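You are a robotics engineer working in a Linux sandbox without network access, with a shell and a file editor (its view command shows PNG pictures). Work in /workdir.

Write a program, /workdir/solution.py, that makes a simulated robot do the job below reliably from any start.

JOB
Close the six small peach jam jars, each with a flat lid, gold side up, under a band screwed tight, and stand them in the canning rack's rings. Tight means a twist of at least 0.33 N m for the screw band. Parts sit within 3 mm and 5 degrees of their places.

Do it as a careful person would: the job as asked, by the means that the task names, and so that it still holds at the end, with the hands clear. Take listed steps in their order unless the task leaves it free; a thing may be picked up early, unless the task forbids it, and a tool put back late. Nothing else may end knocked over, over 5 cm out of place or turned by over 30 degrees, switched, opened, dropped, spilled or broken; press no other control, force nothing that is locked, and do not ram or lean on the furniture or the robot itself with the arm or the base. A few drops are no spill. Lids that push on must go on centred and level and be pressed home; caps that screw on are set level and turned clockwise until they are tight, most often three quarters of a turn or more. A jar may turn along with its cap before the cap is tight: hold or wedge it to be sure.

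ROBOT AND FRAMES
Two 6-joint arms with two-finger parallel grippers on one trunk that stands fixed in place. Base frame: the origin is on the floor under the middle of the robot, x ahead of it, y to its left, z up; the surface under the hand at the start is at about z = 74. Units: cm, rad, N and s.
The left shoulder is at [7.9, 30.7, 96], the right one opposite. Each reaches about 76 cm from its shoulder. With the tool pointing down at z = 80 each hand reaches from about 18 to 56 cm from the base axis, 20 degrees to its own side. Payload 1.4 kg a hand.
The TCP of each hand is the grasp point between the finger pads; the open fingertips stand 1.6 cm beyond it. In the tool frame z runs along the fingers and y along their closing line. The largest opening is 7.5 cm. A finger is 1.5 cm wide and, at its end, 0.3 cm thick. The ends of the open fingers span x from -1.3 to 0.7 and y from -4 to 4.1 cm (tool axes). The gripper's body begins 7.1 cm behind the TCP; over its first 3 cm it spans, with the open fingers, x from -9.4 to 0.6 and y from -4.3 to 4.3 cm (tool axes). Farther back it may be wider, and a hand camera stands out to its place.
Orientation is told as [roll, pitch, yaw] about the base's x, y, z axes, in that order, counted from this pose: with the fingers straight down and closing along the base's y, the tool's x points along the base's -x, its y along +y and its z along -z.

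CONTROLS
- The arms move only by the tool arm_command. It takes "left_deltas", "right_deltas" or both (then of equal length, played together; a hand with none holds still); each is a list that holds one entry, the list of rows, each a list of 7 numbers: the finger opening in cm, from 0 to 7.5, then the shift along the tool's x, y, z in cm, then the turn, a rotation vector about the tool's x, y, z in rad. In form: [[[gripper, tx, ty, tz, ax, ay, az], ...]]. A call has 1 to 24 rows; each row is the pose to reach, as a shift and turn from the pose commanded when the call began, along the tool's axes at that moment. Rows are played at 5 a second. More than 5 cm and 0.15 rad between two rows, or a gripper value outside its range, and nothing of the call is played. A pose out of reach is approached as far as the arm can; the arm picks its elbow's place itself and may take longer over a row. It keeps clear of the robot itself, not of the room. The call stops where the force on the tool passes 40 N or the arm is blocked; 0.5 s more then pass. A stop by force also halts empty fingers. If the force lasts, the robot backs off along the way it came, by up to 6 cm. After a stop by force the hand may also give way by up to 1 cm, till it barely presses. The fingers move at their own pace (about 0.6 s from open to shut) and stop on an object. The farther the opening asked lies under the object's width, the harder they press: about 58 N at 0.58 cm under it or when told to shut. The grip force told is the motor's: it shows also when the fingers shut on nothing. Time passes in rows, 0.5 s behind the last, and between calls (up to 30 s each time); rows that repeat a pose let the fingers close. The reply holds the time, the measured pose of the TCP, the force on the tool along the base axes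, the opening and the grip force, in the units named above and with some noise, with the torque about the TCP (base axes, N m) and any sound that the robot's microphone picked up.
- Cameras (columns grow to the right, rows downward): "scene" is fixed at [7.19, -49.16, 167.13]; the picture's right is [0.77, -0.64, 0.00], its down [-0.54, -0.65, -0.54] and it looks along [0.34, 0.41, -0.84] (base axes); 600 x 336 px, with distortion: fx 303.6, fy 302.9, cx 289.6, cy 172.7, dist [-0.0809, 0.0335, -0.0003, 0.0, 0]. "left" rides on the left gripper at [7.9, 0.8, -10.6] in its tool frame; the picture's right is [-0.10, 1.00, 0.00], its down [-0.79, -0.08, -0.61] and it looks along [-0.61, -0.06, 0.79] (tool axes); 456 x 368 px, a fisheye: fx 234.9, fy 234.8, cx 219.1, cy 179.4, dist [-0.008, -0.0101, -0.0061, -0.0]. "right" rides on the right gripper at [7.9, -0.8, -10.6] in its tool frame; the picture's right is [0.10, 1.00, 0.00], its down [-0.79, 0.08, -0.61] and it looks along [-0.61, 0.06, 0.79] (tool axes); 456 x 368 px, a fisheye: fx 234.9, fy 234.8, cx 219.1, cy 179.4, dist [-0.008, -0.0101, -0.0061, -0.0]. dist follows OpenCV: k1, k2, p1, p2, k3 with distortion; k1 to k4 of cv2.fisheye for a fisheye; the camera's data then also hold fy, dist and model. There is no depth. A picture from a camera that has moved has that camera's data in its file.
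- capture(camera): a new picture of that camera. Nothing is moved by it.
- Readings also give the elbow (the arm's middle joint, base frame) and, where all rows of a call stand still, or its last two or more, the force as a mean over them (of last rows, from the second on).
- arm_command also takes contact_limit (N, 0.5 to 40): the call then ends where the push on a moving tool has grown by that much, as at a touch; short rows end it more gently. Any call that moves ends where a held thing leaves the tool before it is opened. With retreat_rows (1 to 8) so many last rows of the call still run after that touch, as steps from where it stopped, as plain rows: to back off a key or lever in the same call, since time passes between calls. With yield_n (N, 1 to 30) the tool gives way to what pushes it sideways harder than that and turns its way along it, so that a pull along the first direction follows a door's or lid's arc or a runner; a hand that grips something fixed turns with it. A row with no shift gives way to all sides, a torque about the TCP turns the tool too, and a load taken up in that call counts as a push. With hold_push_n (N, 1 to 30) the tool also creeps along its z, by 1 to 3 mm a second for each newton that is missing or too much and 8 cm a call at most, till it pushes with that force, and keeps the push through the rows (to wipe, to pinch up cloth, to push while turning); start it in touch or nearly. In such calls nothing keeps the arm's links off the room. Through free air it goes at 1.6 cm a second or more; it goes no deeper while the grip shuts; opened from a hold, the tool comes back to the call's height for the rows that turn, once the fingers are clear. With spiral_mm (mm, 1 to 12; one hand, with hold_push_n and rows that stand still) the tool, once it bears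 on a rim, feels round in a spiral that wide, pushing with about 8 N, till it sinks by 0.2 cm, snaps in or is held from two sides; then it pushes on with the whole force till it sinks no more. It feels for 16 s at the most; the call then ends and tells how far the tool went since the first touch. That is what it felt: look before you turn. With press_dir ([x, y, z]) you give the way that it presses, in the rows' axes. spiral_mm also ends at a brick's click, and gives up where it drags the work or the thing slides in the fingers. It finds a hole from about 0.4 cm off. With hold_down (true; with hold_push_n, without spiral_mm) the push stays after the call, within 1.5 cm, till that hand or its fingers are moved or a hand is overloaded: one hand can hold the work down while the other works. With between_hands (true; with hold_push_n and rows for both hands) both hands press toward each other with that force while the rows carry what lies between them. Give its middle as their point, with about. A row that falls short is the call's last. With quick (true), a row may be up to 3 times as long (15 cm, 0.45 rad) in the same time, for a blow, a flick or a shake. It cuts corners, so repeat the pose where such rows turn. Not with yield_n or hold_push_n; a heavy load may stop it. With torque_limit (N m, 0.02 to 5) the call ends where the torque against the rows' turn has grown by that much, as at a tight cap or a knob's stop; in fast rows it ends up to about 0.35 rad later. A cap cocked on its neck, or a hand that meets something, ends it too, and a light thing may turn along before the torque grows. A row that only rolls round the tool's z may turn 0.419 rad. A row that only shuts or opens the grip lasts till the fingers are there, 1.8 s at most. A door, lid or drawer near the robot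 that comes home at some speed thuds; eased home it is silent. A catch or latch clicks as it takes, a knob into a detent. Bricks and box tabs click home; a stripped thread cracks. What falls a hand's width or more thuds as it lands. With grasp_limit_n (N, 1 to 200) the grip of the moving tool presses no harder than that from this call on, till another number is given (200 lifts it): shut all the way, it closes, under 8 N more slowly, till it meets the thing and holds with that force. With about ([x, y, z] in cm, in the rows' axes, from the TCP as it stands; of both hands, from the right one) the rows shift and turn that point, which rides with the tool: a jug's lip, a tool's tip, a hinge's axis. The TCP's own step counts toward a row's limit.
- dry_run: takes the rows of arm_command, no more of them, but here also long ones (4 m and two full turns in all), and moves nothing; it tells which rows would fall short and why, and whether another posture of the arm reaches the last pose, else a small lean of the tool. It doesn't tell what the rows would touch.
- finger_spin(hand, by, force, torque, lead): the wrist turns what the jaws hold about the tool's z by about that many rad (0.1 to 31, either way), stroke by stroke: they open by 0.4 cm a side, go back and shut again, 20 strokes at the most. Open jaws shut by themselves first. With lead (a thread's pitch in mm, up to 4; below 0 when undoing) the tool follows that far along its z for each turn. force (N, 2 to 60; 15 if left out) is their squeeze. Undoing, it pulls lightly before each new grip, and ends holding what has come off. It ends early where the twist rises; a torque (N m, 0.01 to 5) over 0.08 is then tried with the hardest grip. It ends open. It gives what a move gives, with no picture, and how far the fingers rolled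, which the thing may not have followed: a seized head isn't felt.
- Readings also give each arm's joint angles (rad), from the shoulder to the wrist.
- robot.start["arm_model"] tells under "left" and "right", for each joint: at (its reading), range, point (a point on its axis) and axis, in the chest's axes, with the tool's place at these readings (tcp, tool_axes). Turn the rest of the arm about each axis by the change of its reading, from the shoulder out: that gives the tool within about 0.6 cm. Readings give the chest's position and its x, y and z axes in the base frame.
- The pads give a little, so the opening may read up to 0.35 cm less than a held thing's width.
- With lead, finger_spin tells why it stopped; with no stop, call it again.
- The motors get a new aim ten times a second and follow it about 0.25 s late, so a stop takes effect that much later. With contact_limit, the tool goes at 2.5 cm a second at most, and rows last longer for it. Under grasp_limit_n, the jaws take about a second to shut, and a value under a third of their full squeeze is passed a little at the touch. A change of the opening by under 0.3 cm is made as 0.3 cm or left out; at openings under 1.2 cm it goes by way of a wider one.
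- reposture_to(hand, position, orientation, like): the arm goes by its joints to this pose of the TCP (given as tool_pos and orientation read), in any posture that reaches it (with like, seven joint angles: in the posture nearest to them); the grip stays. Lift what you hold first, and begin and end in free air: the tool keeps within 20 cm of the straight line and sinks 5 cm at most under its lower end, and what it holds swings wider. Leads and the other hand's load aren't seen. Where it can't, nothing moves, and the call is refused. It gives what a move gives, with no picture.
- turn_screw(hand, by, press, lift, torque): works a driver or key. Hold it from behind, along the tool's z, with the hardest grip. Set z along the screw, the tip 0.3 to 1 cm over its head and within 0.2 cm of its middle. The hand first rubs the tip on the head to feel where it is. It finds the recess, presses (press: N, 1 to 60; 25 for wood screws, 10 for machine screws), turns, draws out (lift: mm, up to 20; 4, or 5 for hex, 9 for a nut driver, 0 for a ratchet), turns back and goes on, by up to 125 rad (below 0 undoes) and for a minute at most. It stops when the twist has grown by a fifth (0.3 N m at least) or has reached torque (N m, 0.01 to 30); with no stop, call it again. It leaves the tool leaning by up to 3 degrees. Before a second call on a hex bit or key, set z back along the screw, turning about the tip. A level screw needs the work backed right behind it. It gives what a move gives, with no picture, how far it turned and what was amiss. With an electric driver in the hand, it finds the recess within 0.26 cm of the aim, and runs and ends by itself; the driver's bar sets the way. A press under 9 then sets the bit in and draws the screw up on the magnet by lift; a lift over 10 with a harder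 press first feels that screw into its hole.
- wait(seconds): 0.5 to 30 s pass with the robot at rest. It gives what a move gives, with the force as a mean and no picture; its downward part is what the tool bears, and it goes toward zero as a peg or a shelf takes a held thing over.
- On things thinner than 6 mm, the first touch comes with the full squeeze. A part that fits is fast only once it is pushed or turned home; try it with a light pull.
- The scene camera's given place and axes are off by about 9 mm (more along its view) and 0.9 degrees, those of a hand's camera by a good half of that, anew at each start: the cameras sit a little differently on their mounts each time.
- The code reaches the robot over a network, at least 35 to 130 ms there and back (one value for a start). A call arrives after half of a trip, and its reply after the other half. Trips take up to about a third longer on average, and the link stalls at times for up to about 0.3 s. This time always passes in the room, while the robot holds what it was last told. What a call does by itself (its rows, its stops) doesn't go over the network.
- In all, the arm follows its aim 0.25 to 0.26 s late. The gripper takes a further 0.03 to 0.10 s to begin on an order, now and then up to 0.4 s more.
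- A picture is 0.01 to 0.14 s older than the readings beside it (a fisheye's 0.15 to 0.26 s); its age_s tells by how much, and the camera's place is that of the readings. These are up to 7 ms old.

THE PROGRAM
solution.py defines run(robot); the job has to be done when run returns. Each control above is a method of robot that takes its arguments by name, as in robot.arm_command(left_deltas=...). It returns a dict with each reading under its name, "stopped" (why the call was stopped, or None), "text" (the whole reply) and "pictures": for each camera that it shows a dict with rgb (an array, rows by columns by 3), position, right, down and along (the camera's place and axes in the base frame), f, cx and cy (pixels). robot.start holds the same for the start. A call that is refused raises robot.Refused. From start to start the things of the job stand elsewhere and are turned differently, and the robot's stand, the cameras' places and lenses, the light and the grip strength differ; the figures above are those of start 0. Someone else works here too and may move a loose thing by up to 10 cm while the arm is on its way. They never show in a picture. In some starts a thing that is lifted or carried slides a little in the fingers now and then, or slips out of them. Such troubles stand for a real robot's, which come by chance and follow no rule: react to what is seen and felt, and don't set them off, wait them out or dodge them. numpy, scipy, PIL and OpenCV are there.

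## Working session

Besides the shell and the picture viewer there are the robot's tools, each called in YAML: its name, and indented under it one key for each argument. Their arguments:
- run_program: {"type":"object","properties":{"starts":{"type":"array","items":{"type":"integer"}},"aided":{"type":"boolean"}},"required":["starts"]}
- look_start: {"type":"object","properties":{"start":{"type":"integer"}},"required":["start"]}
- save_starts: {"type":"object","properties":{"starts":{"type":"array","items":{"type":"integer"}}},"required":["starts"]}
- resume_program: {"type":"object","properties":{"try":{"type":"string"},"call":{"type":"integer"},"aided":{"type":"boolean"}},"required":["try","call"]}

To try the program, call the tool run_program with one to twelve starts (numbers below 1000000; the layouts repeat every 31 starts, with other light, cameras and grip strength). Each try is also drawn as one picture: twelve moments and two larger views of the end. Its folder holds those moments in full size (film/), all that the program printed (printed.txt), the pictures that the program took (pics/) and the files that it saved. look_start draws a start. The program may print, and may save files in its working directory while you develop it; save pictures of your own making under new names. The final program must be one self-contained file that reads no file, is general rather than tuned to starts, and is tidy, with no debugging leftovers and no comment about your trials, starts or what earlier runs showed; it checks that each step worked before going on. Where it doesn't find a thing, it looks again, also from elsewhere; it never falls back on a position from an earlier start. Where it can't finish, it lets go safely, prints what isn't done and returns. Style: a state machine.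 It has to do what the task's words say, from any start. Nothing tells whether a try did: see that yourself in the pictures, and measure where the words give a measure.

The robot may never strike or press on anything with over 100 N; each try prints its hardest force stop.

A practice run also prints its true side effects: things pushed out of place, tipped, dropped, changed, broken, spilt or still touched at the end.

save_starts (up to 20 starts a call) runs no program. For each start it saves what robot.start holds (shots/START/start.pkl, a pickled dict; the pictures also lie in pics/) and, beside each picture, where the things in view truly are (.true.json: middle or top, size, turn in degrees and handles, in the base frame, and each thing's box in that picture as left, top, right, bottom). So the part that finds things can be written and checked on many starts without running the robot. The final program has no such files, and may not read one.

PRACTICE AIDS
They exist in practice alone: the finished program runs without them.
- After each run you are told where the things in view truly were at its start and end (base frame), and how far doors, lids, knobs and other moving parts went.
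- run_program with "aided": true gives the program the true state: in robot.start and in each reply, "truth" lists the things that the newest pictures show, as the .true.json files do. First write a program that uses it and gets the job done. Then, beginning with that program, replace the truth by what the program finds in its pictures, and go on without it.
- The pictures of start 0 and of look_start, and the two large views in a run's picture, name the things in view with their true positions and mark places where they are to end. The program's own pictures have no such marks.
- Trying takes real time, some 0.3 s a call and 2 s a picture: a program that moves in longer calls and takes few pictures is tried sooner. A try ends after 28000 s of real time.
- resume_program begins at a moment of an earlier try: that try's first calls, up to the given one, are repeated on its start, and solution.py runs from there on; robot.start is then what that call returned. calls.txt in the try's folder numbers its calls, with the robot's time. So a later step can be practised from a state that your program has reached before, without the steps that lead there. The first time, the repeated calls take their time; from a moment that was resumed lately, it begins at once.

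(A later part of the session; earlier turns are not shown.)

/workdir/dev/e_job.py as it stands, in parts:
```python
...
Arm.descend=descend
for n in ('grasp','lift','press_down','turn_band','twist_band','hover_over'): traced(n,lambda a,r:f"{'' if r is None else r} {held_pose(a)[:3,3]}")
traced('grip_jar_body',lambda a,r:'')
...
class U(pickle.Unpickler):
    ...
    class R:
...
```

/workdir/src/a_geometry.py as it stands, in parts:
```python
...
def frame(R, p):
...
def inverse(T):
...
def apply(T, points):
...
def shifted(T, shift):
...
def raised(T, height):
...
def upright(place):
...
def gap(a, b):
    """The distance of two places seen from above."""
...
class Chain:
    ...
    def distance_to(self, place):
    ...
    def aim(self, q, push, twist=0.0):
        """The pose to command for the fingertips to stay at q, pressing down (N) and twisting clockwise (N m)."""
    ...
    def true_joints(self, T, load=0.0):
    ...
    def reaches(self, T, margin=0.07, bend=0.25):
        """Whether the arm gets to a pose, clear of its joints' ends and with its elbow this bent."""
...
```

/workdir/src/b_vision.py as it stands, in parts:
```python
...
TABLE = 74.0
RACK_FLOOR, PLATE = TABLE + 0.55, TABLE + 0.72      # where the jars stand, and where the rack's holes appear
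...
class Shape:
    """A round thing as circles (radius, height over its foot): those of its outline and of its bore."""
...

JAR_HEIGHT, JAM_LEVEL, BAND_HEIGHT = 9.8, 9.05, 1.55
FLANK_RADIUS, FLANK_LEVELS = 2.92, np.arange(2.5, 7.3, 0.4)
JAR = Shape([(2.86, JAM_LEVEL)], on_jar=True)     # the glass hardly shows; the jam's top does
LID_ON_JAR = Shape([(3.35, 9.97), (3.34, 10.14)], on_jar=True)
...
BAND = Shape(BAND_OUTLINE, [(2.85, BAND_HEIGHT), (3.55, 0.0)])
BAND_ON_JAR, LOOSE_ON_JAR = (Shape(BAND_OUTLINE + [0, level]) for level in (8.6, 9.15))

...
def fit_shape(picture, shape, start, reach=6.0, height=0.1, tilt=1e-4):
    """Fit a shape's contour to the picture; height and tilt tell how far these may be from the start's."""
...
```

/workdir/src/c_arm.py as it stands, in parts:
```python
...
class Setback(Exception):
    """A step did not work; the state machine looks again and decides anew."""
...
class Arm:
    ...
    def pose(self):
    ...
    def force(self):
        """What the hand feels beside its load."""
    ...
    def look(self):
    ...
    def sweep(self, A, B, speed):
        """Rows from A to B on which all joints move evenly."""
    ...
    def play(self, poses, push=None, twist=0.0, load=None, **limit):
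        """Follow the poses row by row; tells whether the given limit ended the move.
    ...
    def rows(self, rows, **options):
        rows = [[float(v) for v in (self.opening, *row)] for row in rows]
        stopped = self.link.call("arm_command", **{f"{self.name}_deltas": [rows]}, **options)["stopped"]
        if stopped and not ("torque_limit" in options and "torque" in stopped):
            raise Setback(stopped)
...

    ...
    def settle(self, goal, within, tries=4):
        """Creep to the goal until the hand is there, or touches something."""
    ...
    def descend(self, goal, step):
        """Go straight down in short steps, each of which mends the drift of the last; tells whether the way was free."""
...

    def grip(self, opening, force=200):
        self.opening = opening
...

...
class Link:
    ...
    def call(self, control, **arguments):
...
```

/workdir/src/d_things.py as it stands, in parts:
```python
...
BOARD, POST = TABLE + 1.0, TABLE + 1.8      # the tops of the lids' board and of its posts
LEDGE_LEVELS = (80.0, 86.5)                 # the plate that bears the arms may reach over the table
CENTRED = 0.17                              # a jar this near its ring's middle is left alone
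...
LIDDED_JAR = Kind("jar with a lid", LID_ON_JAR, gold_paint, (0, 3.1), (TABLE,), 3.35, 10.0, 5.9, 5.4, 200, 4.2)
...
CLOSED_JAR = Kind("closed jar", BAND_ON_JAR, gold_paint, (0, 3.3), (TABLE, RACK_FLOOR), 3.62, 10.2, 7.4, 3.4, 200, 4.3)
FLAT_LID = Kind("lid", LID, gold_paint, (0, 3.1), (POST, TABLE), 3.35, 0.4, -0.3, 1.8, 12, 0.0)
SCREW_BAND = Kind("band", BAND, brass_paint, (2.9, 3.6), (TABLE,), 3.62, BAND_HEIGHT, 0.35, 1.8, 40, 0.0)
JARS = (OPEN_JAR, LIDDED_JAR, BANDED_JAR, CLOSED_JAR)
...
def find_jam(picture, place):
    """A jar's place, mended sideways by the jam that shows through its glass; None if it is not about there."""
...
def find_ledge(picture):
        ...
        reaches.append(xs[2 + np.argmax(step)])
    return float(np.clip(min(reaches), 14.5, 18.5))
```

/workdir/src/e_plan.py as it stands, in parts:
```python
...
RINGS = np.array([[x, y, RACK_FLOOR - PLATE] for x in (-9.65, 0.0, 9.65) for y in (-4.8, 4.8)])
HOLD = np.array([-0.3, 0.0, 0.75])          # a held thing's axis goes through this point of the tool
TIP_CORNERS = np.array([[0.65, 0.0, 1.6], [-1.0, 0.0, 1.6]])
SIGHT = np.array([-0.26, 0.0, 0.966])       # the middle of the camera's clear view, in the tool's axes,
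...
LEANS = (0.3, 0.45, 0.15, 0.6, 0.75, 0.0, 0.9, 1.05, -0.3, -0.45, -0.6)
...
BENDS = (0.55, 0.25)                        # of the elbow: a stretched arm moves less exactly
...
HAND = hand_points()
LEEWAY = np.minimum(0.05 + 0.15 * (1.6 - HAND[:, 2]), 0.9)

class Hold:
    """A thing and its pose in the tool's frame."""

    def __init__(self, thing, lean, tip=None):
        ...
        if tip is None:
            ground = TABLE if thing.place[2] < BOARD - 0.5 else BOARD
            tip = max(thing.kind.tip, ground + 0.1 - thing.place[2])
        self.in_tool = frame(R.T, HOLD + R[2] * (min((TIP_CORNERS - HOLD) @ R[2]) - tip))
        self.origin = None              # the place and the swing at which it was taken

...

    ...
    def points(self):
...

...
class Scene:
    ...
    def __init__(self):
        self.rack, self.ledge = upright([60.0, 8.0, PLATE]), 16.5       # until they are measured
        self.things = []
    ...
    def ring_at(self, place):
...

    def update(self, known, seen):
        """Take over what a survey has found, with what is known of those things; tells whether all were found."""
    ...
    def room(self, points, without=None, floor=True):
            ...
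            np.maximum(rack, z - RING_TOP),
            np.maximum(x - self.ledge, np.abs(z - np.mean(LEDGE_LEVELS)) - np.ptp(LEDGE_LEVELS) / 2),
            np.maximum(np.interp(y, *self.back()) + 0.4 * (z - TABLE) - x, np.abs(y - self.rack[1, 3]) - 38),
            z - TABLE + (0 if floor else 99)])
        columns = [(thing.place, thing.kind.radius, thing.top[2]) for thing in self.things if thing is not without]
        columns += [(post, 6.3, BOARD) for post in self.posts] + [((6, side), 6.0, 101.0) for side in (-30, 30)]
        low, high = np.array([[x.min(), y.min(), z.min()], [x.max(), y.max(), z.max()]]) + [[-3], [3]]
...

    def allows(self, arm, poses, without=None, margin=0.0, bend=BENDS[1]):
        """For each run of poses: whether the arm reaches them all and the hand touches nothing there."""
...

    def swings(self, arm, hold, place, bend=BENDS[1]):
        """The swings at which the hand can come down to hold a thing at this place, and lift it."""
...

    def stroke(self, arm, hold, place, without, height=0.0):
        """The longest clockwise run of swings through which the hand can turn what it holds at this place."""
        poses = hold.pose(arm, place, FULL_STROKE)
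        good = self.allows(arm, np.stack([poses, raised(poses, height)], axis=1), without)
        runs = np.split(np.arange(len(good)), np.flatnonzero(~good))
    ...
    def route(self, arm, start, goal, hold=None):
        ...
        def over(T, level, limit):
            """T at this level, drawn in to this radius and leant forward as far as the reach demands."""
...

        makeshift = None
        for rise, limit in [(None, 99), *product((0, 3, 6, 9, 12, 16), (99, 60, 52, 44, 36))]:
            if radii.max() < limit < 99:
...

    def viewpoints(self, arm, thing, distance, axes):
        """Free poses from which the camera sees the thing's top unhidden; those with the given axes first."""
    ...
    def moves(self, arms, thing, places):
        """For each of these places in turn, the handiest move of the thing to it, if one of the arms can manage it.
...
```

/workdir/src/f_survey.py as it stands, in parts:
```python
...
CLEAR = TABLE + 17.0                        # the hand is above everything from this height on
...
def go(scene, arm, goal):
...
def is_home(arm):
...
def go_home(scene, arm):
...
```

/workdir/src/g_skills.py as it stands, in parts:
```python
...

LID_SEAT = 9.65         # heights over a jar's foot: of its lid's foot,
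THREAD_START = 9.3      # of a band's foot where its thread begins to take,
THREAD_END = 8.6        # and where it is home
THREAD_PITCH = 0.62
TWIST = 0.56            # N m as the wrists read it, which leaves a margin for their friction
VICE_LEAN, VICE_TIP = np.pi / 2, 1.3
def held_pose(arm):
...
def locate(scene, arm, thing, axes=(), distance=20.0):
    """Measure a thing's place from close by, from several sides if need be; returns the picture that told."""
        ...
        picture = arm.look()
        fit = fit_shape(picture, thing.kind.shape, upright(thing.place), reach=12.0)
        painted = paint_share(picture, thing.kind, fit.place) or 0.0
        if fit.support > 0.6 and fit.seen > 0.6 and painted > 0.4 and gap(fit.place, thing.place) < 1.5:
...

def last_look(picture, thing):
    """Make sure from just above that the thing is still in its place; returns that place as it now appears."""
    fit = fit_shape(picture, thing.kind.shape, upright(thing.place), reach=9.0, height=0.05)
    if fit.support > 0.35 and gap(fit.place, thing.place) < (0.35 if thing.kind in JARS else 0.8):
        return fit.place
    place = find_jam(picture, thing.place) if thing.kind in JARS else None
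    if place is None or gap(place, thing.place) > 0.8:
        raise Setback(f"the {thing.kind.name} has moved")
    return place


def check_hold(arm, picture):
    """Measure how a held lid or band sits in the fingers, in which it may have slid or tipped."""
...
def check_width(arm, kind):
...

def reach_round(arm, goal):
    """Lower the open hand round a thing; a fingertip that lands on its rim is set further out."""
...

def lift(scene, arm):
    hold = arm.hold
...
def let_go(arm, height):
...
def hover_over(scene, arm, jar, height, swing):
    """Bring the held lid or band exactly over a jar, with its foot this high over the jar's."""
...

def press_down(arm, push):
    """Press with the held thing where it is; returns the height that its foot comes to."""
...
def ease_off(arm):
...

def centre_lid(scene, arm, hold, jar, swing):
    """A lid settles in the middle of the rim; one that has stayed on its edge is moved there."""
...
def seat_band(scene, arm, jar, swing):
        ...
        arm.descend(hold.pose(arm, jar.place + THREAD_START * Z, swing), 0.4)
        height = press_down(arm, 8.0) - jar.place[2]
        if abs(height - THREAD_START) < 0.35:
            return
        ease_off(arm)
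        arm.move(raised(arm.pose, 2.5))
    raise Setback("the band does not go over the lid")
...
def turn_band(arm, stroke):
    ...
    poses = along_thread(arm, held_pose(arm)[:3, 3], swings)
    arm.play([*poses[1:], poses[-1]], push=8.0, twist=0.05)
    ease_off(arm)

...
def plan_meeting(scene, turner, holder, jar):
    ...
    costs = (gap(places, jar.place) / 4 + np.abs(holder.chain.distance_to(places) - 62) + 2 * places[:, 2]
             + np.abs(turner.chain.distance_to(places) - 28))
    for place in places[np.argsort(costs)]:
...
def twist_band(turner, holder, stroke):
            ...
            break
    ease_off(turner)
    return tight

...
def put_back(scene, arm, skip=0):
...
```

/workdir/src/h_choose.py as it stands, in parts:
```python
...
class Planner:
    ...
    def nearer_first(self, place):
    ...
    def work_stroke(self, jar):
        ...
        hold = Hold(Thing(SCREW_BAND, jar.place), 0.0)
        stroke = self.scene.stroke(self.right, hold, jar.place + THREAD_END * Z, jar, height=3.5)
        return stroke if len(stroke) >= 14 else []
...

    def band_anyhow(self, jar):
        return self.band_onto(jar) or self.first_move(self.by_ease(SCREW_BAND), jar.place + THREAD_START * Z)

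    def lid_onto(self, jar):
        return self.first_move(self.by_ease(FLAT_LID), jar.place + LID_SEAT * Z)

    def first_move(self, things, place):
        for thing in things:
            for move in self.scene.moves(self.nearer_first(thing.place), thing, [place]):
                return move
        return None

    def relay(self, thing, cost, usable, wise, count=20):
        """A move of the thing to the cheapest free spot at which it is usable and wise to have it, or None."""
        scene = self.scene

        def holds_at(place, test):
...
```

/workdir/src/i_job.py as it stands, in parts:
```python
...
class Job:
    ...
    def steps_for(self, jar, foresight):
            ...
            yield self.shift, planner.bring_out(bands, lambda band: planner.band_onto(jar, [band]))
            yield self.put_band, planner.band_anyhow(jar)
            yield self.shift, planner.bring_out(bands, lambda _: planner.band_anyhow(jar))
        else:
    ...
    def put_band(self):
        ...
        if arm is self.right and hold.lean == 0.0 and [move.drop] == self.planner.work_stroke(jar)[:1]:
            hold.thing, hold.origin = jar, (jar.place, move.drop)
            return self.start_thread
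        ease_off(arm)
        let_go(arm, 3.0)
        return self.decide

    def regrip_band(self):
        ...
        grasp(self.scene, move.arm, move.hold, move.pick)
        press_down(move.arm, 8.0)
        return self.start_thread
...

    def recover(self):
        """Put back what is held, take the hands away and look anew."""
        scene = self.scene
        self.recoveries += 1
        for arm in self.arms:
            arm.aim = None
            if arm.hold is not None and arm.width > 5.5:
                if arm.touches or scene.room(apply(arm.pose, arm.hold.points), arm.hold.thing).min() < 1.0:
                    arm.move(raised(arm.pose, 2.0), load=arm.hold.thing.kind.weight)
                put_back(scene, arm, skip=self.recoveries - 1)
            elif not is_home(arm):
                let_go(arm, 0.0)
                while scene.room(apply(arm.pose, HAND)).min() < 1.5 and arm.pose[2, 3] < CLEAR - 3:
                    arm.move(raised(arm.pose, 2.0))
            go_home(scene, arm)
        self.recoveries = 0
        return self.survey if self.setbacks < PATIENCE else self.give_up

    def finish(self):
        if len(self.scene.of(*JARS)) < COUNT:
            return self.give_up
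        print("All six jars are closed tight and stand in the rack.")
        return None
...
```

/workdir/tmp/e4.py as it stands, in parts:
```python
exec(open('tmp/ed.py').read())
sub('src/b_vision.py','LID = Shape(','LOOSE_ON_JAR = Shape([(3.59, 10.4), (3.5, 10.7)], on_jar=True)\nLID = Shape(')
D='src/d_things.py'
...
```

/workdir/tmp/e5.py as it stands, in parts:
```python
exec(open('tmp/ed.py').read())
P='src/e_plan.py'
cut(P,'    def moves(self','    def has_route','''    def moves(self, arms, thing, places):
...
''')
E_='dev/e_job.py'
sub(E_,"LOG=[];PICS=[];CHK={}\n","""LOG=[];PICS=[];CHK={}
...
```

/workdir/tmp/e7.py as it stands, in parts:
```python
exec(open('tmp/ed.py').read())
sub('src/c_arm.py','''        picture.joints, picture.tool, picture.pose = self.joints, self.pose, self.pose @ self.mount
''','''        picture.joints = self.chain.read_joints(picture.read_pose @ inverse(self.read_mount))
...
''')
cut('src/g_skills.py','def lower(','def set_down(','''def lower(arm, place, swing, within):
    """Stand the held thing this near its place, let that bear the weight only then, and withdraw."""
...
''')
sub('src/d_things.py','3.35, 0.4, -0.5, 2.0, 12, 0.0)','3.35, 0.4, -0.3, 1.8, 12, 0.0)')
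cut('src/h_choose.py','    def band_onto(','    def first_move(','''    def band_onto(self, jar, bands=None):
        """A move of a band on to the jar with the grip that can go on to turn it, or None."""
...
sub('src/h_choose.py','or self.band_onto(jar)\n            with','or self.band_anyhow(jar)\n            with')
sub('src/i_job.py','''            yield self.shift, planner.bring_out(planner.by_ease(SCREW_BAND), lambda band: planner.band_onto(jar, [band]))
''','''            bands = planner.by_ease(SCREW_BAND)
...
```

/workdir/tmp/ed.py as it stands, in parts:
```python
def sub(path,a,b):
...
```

```bash
cd /workdir
python3 - <<'E'
import sys; sys.path.insert(0,'tmp')
from ed import *
f='src/c_arm.py'
sub(f,'''        stopped = self.link.call("arm_command", **{f"{self.name}_deltas": [rows]}, **options)["stopped"]
        if stopped and''','''        reply = self.link.call("arm_command", **{f"{self.name}_deltas": [rows]}, **options)
        stopped = reply["stopped"]
        if "out of reach" in reply["text"]:
            raise Setback(f"the {self.name} arm has fallen short")
        if stopped and''')
sub(f,'''    def grip(self, opening, force=200):''','''    def relax(self):
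        """Stop pressing."""
        if self.aim is not None:
            self.play([self.pose] * 2, push=0.0)
            self.aim = None
        for _ in range(5):
            if self.force[2] > 5.5:
                self.move(raised(self.pose, 0.5))

    def grip(self, opening, force=200):''')
f='src/d_things.py'
sub(f,"LEDGE_LEVELS = (80.0, 86.5)                 # the plate that bears the arms may reach over the table","LEDGE, LEDGE_LEVELS = 16.5, (80.0, 86.5)    # the plate that bears the arms may reach over the table")
sub(f,"np.clip(min(reaches), 14.5, 18.5)","np.clip(min(reaches), LEDGE - 2, LEDGE + 2)")
sub(f,"3.35, 0.4, -0.3, 1.8, 12, 0.0)","3.35, 0.4, -0.1, 1.6, 12, 0.0)")
f='src/e_plan.py'
sub(f,"HOLD = np.array([-0.3, 0.0, 0.75])          # a held thing's axis goes through this point of the tool\n","HOLD = np.array([-0.3, 0.0, 0.75])          # a held thing's axis goes through this point of the tool,\nLID_HOLD = np.array([0.1, 0.0, 1.35])       # and a lid's through this one\nPRESS = 8.0                                 # N, on a band while it finds its thread\n")
sub(f,'''        self.in_tool = frame(R.T, HOLD + R[2] * (min((TIP_CORNERS - HOLD) @ R[2]) - tip))
''','''        point = LID_HOLD if thing.kind is FLAT_LID and lean > 0 else HOLD
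        self.in_tool = frame(R.T, point + R[2] * (min((TIP_CORNERS - point) @ R[2]) - tip))
''')
sub(f,'''class Hold:
''','''def ledge_room(points, ledge):
    return np.maximum(points[..., 0] - ledge, np.abs(points[..., 2] - np.mean(LEDGE_LEVELS)) - np.ptp(LEDGE_LEVELS) / 2)


class Hold:
''')
sub(f,"upright([60.0, 8.0, PLATE]), 16.5       # until","upright([60.0, 8.0, PLATE]), LEDGE      # until")
sub(f,"            np.maximum(x - self.ledge, np.abs(z - np.mean(LEDGE_LEVELS)) - np.ptp(LEDGE_LEVELS) / 2),\n","            ledge_room(points, self.ledge),\n")
sub(f,"((6, side), 6.0, 101.0)","((6, side), 6.4, 106.0)")
sub(f,'''    def update(self, known, seen):''','''    def standing(self, place):
        """The place at the nearest of the levels on which things stand there."""
        levels = np.array([TABLE if self.ring_at(place) is None else RACK_FLOOR, POST, TABLE + LID_SEAT])
        return np.r_[place[:2], levels[np.argmin(np.abs(levels - place[2]))]]

    @property
    def front(self):
        """From this x on, a carried thing is surely over the table."""
        return min((mark[0] for mark in self.footholds + self.posts), default=0.0) - 1.0

    def update(self, known, seen):''')
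cut(f,"    def allows(self","    def swings(",'''    def allows(self, arm, poses, without=None, margin=0.0, bend=BENDS[1], push=0.0):
        """For each run of poses: whether the arm reaches them all and the hand touches nothing there.

        The robot also refuses aims that lie in its own body, as they may while the hand presses."""
        good = arm.chain.reaches(poses, bend=bend).all(axis=-1)
        if good.any():
            poses = poses[good].reshape(-1, 4, 4)
            free = self.room(apply(poses, HAND), without) >= LEEWAY + margin
            free &= ledge_room(apply(arm.chain.aim(arm.chain.true_joints(poses), push), HAND), LEDGE) > 0.1 * push
            good[good] = free.reshape(good.sum(), -1).all(axis=1)
        return good

''')
sub(f,'''    def stroke(self, arm, hold, place, without, height=0.0):''','''    def lead(self, arm, hold, swing):
        """How far in front of a band the fingers can come down: they only just span its middle."""
        goal, kind = hold.pose(arm, hold.thing.place, swing), hold.thing.kind
        leads = np.outer([2.5, 2.0, 1.5, 0.0] if kind.radius > 3.5 else [0.0], np.cross(goal[:3, 1], Z))
        ways = shifted(goal, leads[:, None] + np.outer([kind.hover + 0.5, kind.height - kind.tip - 0.6], Z))
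        return next(iter(leads[self.allows(arm, ways, hold.thing)]), leads[-1])

    def stroke(self, arm, hold, place, without, height=0.0, push=0.0):''')
sub(f,"np.stack([poses, raised(poses, height)], axis=1), without)","np.stack([poses, raised(poses, height)], axis=1), without, push=push)")
cut(f,"        makeshift = None\n","    def viewpoints",'''        def straight_up(T, level):
            """A load is raised and lowered straight, so that it would fall back on its place if it slipped."""
            poses = raised(T, np.linspace(level - T[2, 3], 0, 8) if hold else [0.0])
            return next(iter(poses[chain.reaches(poses, margin=0.02, bend=0.2)]), T)

        makeshifts = []
        for rise, limit in [(None, 99), *product((0, 3, 6, 9, 12, 16), (99, 60, 52, 44, 36))]:
            if radii.max() < limit < 99:
                continue
            marks, level = [start, goal], ends[:, 2, 3].max() + (rise or 0)
            if rise is not None:
                marks[1:1] = straight_up(start, level), *(over(T, level, limit) for T in ends), straight_up(goal, level)
                if any(T is None for T in marks):
                    continue
            marks = [A for A, B in zip(marks, marks[1:]) if A is start or np.linalg.norm((B - A)[:3, 3]) > 0.5] + [goal]
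            marks[1:-1] = [T for T in marks[1:-1] if np.linalg.norm((T - start)[:3, 3]) > 0.5]
            rows = np.vstack([arm.sweep(A, B, 2.5 if heavy else 3.5) for A, B in zip(marks, marks[1:])])
            room = self.room(apply(rows, points), load).min(axis=1) + 0.15
            travelled = np.linalg.norm(rows[:, None, :3, 3] - ends[:, :3, 3], axis=-1)
            roomy = np.all(room >= np.minimum((least + 0.15 * travelled).min(axis=1), 1.8))
            over_table = hold is None or rows[:, 0, 3].min() > min(self.front, *ends[:, 0, 3]) - 1.0
            if roomy and over_table:
                return rows
            if np.all(room >= min(least.min(), 1.8)):
                makeshifts.append((not roomy, not over_table, len(makeshifts), rows))
        return min(makeshifts)[-1] if makeshifts else None

''')
f='src/h_choose.py'
sub(f,"jar, height=3.5)","jar, height=3.5, push=PRESS)")
sub(f,'''    def band_anyhow(self, jar):
        return self.band_onto(jar) or self.first_move(self.by_ease(SCREW_BAND), jar.place + THREAD_START * Z)

    def lid_onto(self, jar):
        return self.first_move(self.by_ease(FLAT_LID), jar.place + LID_SEAT * Z)

    def first_move(self, things, place):
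        for thing in things:
            for move in self.scene.moves(self.nearer_first(thing.place), thing, [place]):
                return move
        return None
''','''    def band_anyhow(self, jar):
        return self.band_onto(jar) or self.first_move(self.by_ease(SCREW_BAND), jar.place + THREAD_START * Z)

    def lid_onto(self, jar):
        return self.first_move(self.by_ease(FLAT_LID), jar.place + LID_SEAT * Z)

    def first_move(self, things, place):
        for thing in things:
            for move in self.scene.moves(self.nearer_first(place), thing, [place]):
                return move
        return None

    def is_at_hand(self, thing):
        """Whether the right hand can take the thing in some way."""
        return any(self.scene.swings(self.right, Hold(thing, lean), thing.place) for lean in LEANS)
''')
f='src/i_job.py'
sub(f,'''            yield self.put_band, planner.band_anyhow(jar)
''','''            if not any(map(planner.is_at_hand, bands)):
                yield self.shift, planner.bring_out(bands, planner.is_at_hand)
            yield self.put_band, planner.band_anyhow(jar)
''')
sub(f,'''            hold.thing, hold.origin = jar, (jar.place, move.drop)
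            return self.start_thread
        ease_off(arm)
''','''            hold.thing, hold.origin = jar, (jar.place, move.drop)
            hold.in_tool = hold.in_tool @ upright(-THREAD_START * Z)
            return self.start_thread
        arm.relax()
''')
sub(f,"press_down(move.arm, 8.0)","press_down(move.arm)")
cut(f,"    def recover(self):","    def finish",'''    def recover(self):
        self.recoveries += 1
        self.clear_hands()
        self.recoveries = 0
        return self.survey if self.setbacks < PATIENCE else self.give_up

    def clear_hands(self):
        """Put back what is held and take the hands away."""
        scene = self.scene
        for arm in self.arms:
            arm.relax()
            if arm.hold is not None and arm.width > 5.5 and held_pose(arm)[2, 3] > arm.hold.origin[0][2] + 0.8:
                if scene.room(apply(arm.pose, arm.hold.points), arm.hold.thing).min() < 1.0:
                    arm.move(raised(arm.pose, 2.0), load=arm.hold.thing.kind.weight)
                put_back(scene, arm, skip=self.recoveries - 1)
            elif not is_home(arm):
                let_go(arm, 0.0)
                while scene.room(apply(arm.pose, HAND)).min() < 1.5 and arm.pose[2, 3] < CLEAR - 3:
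                    arm.move(raised(arm.pose, 2.0))
            go_home(scene, arm)

''')
f='src/g_skills.py'
sub(f,'''LID_SEAT = 9.65         # heights over a jar's foot: of its lid's foot,
THREAD_START = 9.3      # of a band's foot where its thread begins to take,
THREAD_END = 8.6        # and where it is home
THREAD_PITCH = 0.62
''','')
sub(f,'''        fit = fit_shape(picture, thing.kind.shape, upright(thing.place), reach=12.0)
''','''        fit = fit_shape(picture, thing.kind.shape, upright(scene.standing(thing.place)), reach=12.0, height=0.15)
''')
cut(f,"def last_look(","def check_hold",'''def last_look(picture, thing):
    """Make sure from just above that the thing is still in its place; returns that place as it now appears."""
    fit = fit_shape(picture, thing.kind.shape, upright(thing.place), reach=12.0, height=0.2)
    if fit.support > 0.55 and gap(fit.place, thing.place) < 0.9:
        return fit.place
    place = find_jam(picture, thing.place) if thing.kind in JARS else fit.place if fit.support > 0.4 else None
    if place is None or gap(place, thing.place) > 0.8:
        raise Setback(f"the {thing.kind.name} has moved")
    return place


''')
cut(f,"def reach_round(","def lift(",'''def reach_round(arm, goal, lead, kind):
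    """Lower the open hand in front of a thing and draw it back round it; tells whether the way was free."""
    brink = raised(shifted(goal, lead), kind.height - kind.tip + 0.4)
    arm.move(brink, 0.6)
    arm.settle(brink, [0.4, 0.08, 0.3])
    free = arm.descend(raised(brink, -1.0) if lead.any() else goal, 1.4)
    if free:
        arm.settle(goal, [0.2, 0.15, 0.12], tries=5)
    return not arm.touches or arm.pose[2, 3] < goal[2, 3] + 0.25


def grasp(scene, arm, hold, swing):
    """Come down on a thing and grip it where it stands."""
    thing, kind = hold.thing, hold.thing.kind
    locate(scene, arm, thing, axes=[hold.pose(arm, thing.place, swing)[:3, :3]])
    lead = scene.lead(arm, hold, swing)
    hover = shifted(hold.pose(arm, thing.place, swing), lead + kind.hover * Z)
    go(scene, arm, hover)
    for _ in range(3):
        arm.settle(hover, [0.3, 0.15, 0.3])
        thing.place = last_look(arm.look(), thing)
        if reach_round(arm, hold.pose(arm, thing.place, swing), lead, kind):
            break
        arm.relax()
        arm.move(raised(arm.pose, hover[2, 3] - arm.pose[2, 3]))
    else:
        raise Setback(f"the {arm.name} hand has met something")
    arm.grip(0.0, kind.squeeze)
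    check_width(arm, kind)
    hold.in_tool[:3, 3] = apply(inverse(arm.pose), thing.place) * [1, 0, 1]
    hold.origin = thing.place, swing
    arm.hold = hold


''')
cut(f,"def press_down(","def centre_lid",'''def press_down(arm):
    """Press with the held thing where it is; returns the height that its foot comes to."""
    arm.play([arm.pose] * 3, push=np.array([0.5, 1.0, 1.0]) * PRESS)
    return held_pose(arm)[2, 3]


def lay_lid(scene, arm, jar, swing):
    """Lay the held lid on the jar, without the fingertips bearing on its rim."""
    hold = arm.hold
    hover_over(scene, arm, jar, LID_SEAT + 1.0, swing)
    seen = find_jam(arm.look(), jar.place)
    if seen is not None and gap(seen, jar.place) > 0.7:
        raise Setback("the jar has moved")
    goal = hold.pose(arm, jar.place + (LID_SEAT + 0.3) * Z, swing)
    arm.descend(goal, 0.4)
    arm.settle(goal, [0.1, 0.1, 0.12], tries=3)
    hold.thing.place = jar.place + LID_SEAT * Z
    jar.kind = LIDDED_JAR
    let_go(arm, 3.0)


''')
sub(f,'''        height = press_down(arm, 8.0) - jar.place[2]
        if abs(height - THREAD_START) < 0.35:
            return
        ease_off(arm)
''','''        if abs(press_down(arm) - jar.place[2] - THREAD_START) < 0.35:
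            return
        arm.relax()
''')
sub(f,'''push=8.0, twist=0.05)
    ease_off(arm)''','''push=PRESS, twist=0.05)
    arm.relax()''')
sub(f,"    ease_off(turner)\n","    turner.relax()\n")
sub(f,'''             + np.abs(turner.chain.distance_to(places) - 28))''','''             + np.abs(turner.chain.distance_to(places) - 28) + 3 * np.maximum(scene.front - places[:, 0], 0))''')
f='src/b_vision.py'
sub(f,'''JAR_HEIGHT, JAM_LEVEL, BAND_HEIGHT = 9.8, 9.05, 1.55
''','''JAR_HEIGHT, JAM_LEVEL, BAND_HEIGHT = 9.8, 9.1, 1.55
LID_SEAT = 9.65         # heights over a jar's foot: of its lid's foot,
THREAD_START = 9.3      # of a band's foot where its thread begins to take,
THREAD_END = 8.6        # and where it is home
THREAD_PITCH = 0.62
''')
sub(f,"for level in (8.6, 9.15))","for level in (THREAD_END, 9.15))")
sub(f,"JAR = Shape([(2.86, JAM_LEVEL)]","JAR = Shape([(2.87, JAM_LEVEL)]")
f='dev/e_job.py'
sub(f,"for n in ('grasp','lift','press_down'","for n in ('grasp','lift','lay_lid','press_down'")
sub(f,'''f"{'' if r is None else r} {held_pose(a)[:3,3]}"''','''f"{'' if r is None else r} {held_pose(a)[:3,3] if a.hold else ''}"''')
E
grep -n "ease_off" src/*.py; ./build.sh dev/e_job.py; cat tmp/fake.py | head -60
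```

```text
2105 solution.py
# kinematic stand-in for the robot, to catch plain bugs: perfect arms, no pictures
exec(open('tmp/plan_sim.py').read().split("if __name__")[0])
def fake(s):
    J,_=job_of(s); link=J.left.link; N=[0]; g=globals()
    def call(control,**kw):
        N[0]+=1
        for a in J.arms:
            if f'{a.name}_deltas' in kw:
                rows=np.array(kw[f'{a.name}_deltas'][0]); assert 1<=len(rows)<=24
                Ts=frame(Rotation.from_rotvec(rows[:,4:]).as_matrix(),rows[:,1:4]); P=np.vstack([np.eye(4)[None],Ts]); D=inverse(P[:-1])@P[1:]
                st,tu=np.linalg.norm(D[:,:3,3],axis=1).max(),np.linalg.norm(rotvec(D[:,:3,:3]),axis=1).max()
                if st>4.9 or tu>0.148: print('BIG ROW',st,tu,sys._getframe(3).f_code.co_name,sys._getframe(4).f_code.co_name)
                a.cmd=getattr(a,'cmd',a.read_pose)@Ts[-1]; q=a.chain.read_joints(a.cmd); q0=q
                for _ in range(4): q=q0+a.load*a.chain.levers(q)[1]/STIFFNESS
                T=a.chain.read_pose(q) if a.aim is None and sys._getframe(3).f_code.co_name not in('press_down','turn_band') else a.read_pose
                if sys._getframe(3).f_code.co_name=='turn_band': T=a.chain.read_pose(a.chain.true_joints(sys._getframe(2).f_locals['poses'][-1]))
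                link.reply[a.name+'_tool_pos']=T[:3,3]; link.reply[a.name+'_orientation']=Rotation.from_matrix(T[:3,:3]@TOOL_DOWN).as_euler('xyz'); link.reply[a.name+'_contact_force']=[0,0,-a.load]
                link.reply[a.name+'_finger_gap']=7.5 if rows[-1,0] else 6.85; link.reply[a.name+'_wrist_torque']=[0,0,1 if a.name=='right' else -1]
        return {'stopped':'torque' if 'torque_limit' in kw else None}
    link.call=call
    class Pic: pass
    def look(a): N[0]+=1; p=Pic(); p.tool=a.pose; p.pose=a.pose@a.mount; return p
    Arm.look=look
    g.update(fit_shape=lambda p,sh,start,*a,**k:Fit(start,1,1),paint_share=lambda *a:1,find_jam=lambda p,x:x,rack_holes=lambda p:[],rack_shift=lambda *a:None,find_ledge=lambda p:J.scene.ledge,sight_things=lambda p:[],calibrate_arms=lambda sc,a:sc.rack,find_things=lambda *a:[Thing(CLOSED_JAR if t.kind is BANDED_JAR else t.kind,t.place.copy()) for t in J.scene.things])
    t=time.time(); J.run(); print(s,'calls',N[0],'%.0fs'%(time.time()-t))
for s in sys.argv[1:]: fake(int(s))
```

```bash
cd /workdir && python3 - <<'E'
import sys; sys.path.insert(0,'tmp')
from ed import *
sub('src/e_plan.py','''            ground = TABLE if thing.place[2] < BOARD - 0.5 else BOARD
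            tip = max(thing.kind.tip, ground + 0.1 - thing.place[2])
''','''            tip = thing.kind.tip if thing.place[2] > BOARD else max(thing.kind.tip, 0.1)
''')
sub('tmp/fake.py',"else None}\n    link.call","else None,'text':''}\n    link.call")
E
cat tmp/plan_sim.py | head -40; (timeout 550 python3 tmp/fake.py 0 2 3 6 > tmp/o1.txt 2>&1 &  timeout 550 python3 tmp/fake.py 14 1 5 8 > tmp/o2.txt 2>&1; wait); cat tmp/o1.txt tmp/o2.txt | cut -c1-200
```

```text
exec(open('dev/offline.py').read())
lay=pickle.load(open('tmp/layouts.pkl','rb'))
def job_of(s):
    c=pickle.load(open(f'cache/{s}.pkl','rb')); J=Job(FakeRobot(c['start']))
    for a in J.arms: a.chain.offsets,a.chain.base,a.mount,a.hidden=c[a.name]
    rack,M,T=truth_of(s); J.scene.rack,J.scene.ledge=rack,lay[s][1]
    th=[Thing(k,np.array([*p[:2],k.feet[0]])) for n,k in (('jar',OPEN_JAR),('lid',FLAT_LID)) for p in T[n]]+[Thing(SCREW_BAND,p) for n,p in lay[s][0] if n=='band']
    th+=[Thing(SCREW_BAND,np.array([*p[:2],TABLE])) for p in T['band'] if all(gap(p,t.place)>3 for t in th)]
    return J,J.scene.update([],th)
def simulate(s,verbose=False):
    J,ok=job_of(s); sc=J.scene; out=[]; t0=time.time(); J.surveyed=True
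    def mv(m): return f'{m.arm.name[0]}{np.arccos(m.hold.in_tool[2,2]*-1):.2f} {m.hold.thing.place[0]:.0f},{m.hold.thing.place[1]:.0f}/{m.pick:g}>{m.place[0]:.0f},{m.place[1]:.0f}/{m.drop:g}'
    for i in range(60):
        J.surveyed=True; st=J.decide(); n=st.__name__; m=J.move
        if n in('finish','give_up'): out.append(n.upper()); break
        if n=='shift': out.append(('\n  J ' if m.hold.thing.kind in JARS else 'Bshift ' if m.hold.thing.kind is SCREW_BAND else 'Lshift ')+mv(m)); m.hold.thing.place=m.place
        if n=='put_lid': out.append('L '+mv(m).split(' ')[0]+f'/{m.drop:g}'); sc.things.remove(m.hold.thing); J.jar.kind=LIDDED_JAR
        if n=='put_band':
            sc.things.remove(m.hold.thing); J.jar.kind=BANDED_JAR; out.append('B '+mv(m).split('>')[0]+f'/{m.drop:.1f}')
        if n=='regrip_band':
            J.right.hold=Hold(J.jar,0.0)
            try: p,sw,stroke=plan_meeting(sc,J.right,J.left,J.jar); out.append(f'T{len(J.planner.work_stroke(J.jar))} {p[0]:.0f},{p[1]:.0f},{p[2]:.0f}/{len(stroke)}')
            except Setback as e: out.append('NOMEET')
            J.right.hold=None; J.jar.kind=CLOSED_JAR
        if n=='stand_in_rack': out.append('R '+mv(m).split(' ')[0]+f'/{m.pick:g}/{m.drop:g}'); J.jar.place=m.place; J.jar.off=np.zeros(3)
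    print(s,ok,'%.0fs'%(time.time()-t0),' | '.join(out) if verbose or out[-1]!='FINISH' or 'NOMEET' in out else f'FINISH {len(out)}',flush=True)
    return J
if __name__=='__main__':
    for s in map(int,sys.argv[2:]): simulate(s,sys.argv[1]=='v')
All six jars are closed tight and stand in the rack.
0 calls 801 4s
All six jars are closed tight and stand in the rack.
2 calls 853 5s
All six jars are closed tight and stand in the rack.
3 calls 829 5s
All six jars are closed tight and stand in the rack.
6 calls 874 6s
All six jars are closed tight and stand in the rack.
14 calls 920 11s
All six jars are closed tight and stand in the rack.
1 calls 824 5s
All six jars are closed tight and stand in the rack.
5 calls 822 5s
All six jars are closed tight and stand in the rack.
8 calls 830 5s
```

```bash
cd /workdir && ls && wc -l src/*.py dev/*.py && cat build.sh && cat cfg.json 2>/dev/null; ls runs | tail -5
```

```text
__pycache__
bak
build.sh
cache
cache_old
dev
pics
runs
shots
solution.py
src
start0
tmp
   195 src/a_geometry.py
   274 src/b_vision.py
   272 src/c_arm.py
   180 src/d_things.py
   309 src/e_plan.py
   107 src/f_survey.py
   327 src/g_skills.py
    97 src/h_choose.py
   222 src/i_job.py
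    20 dev/e_band.py
    17 dev/e_body.py
    24 dev/e_cal.py
    17 dev/e_close.py
    18 dev/e_fric.py
     9 dev/e_hand.py
   121 dev/e_job.py
    22 dev/e_lid.py
    46 dev/e_one.py
     6 dev/e_over.py
    19 dev/e_screw.py
    71 dev/geo.py
    45 dev/holes.py
    51 dev/offline.py
    10 dev/tips.py
    56 dev/x.py
    42 dev/xarm.py
  2577 total
#!/bin/bash
# build.sh [experiment files...]  -> solution.py
cd /workdir; cat src/[a-z]_*.py "$@" > solution.py; python -m py_compile solution.py && wc -l solution.py
025_start14
025_start2
025_start3
025_start7
026_start14
```

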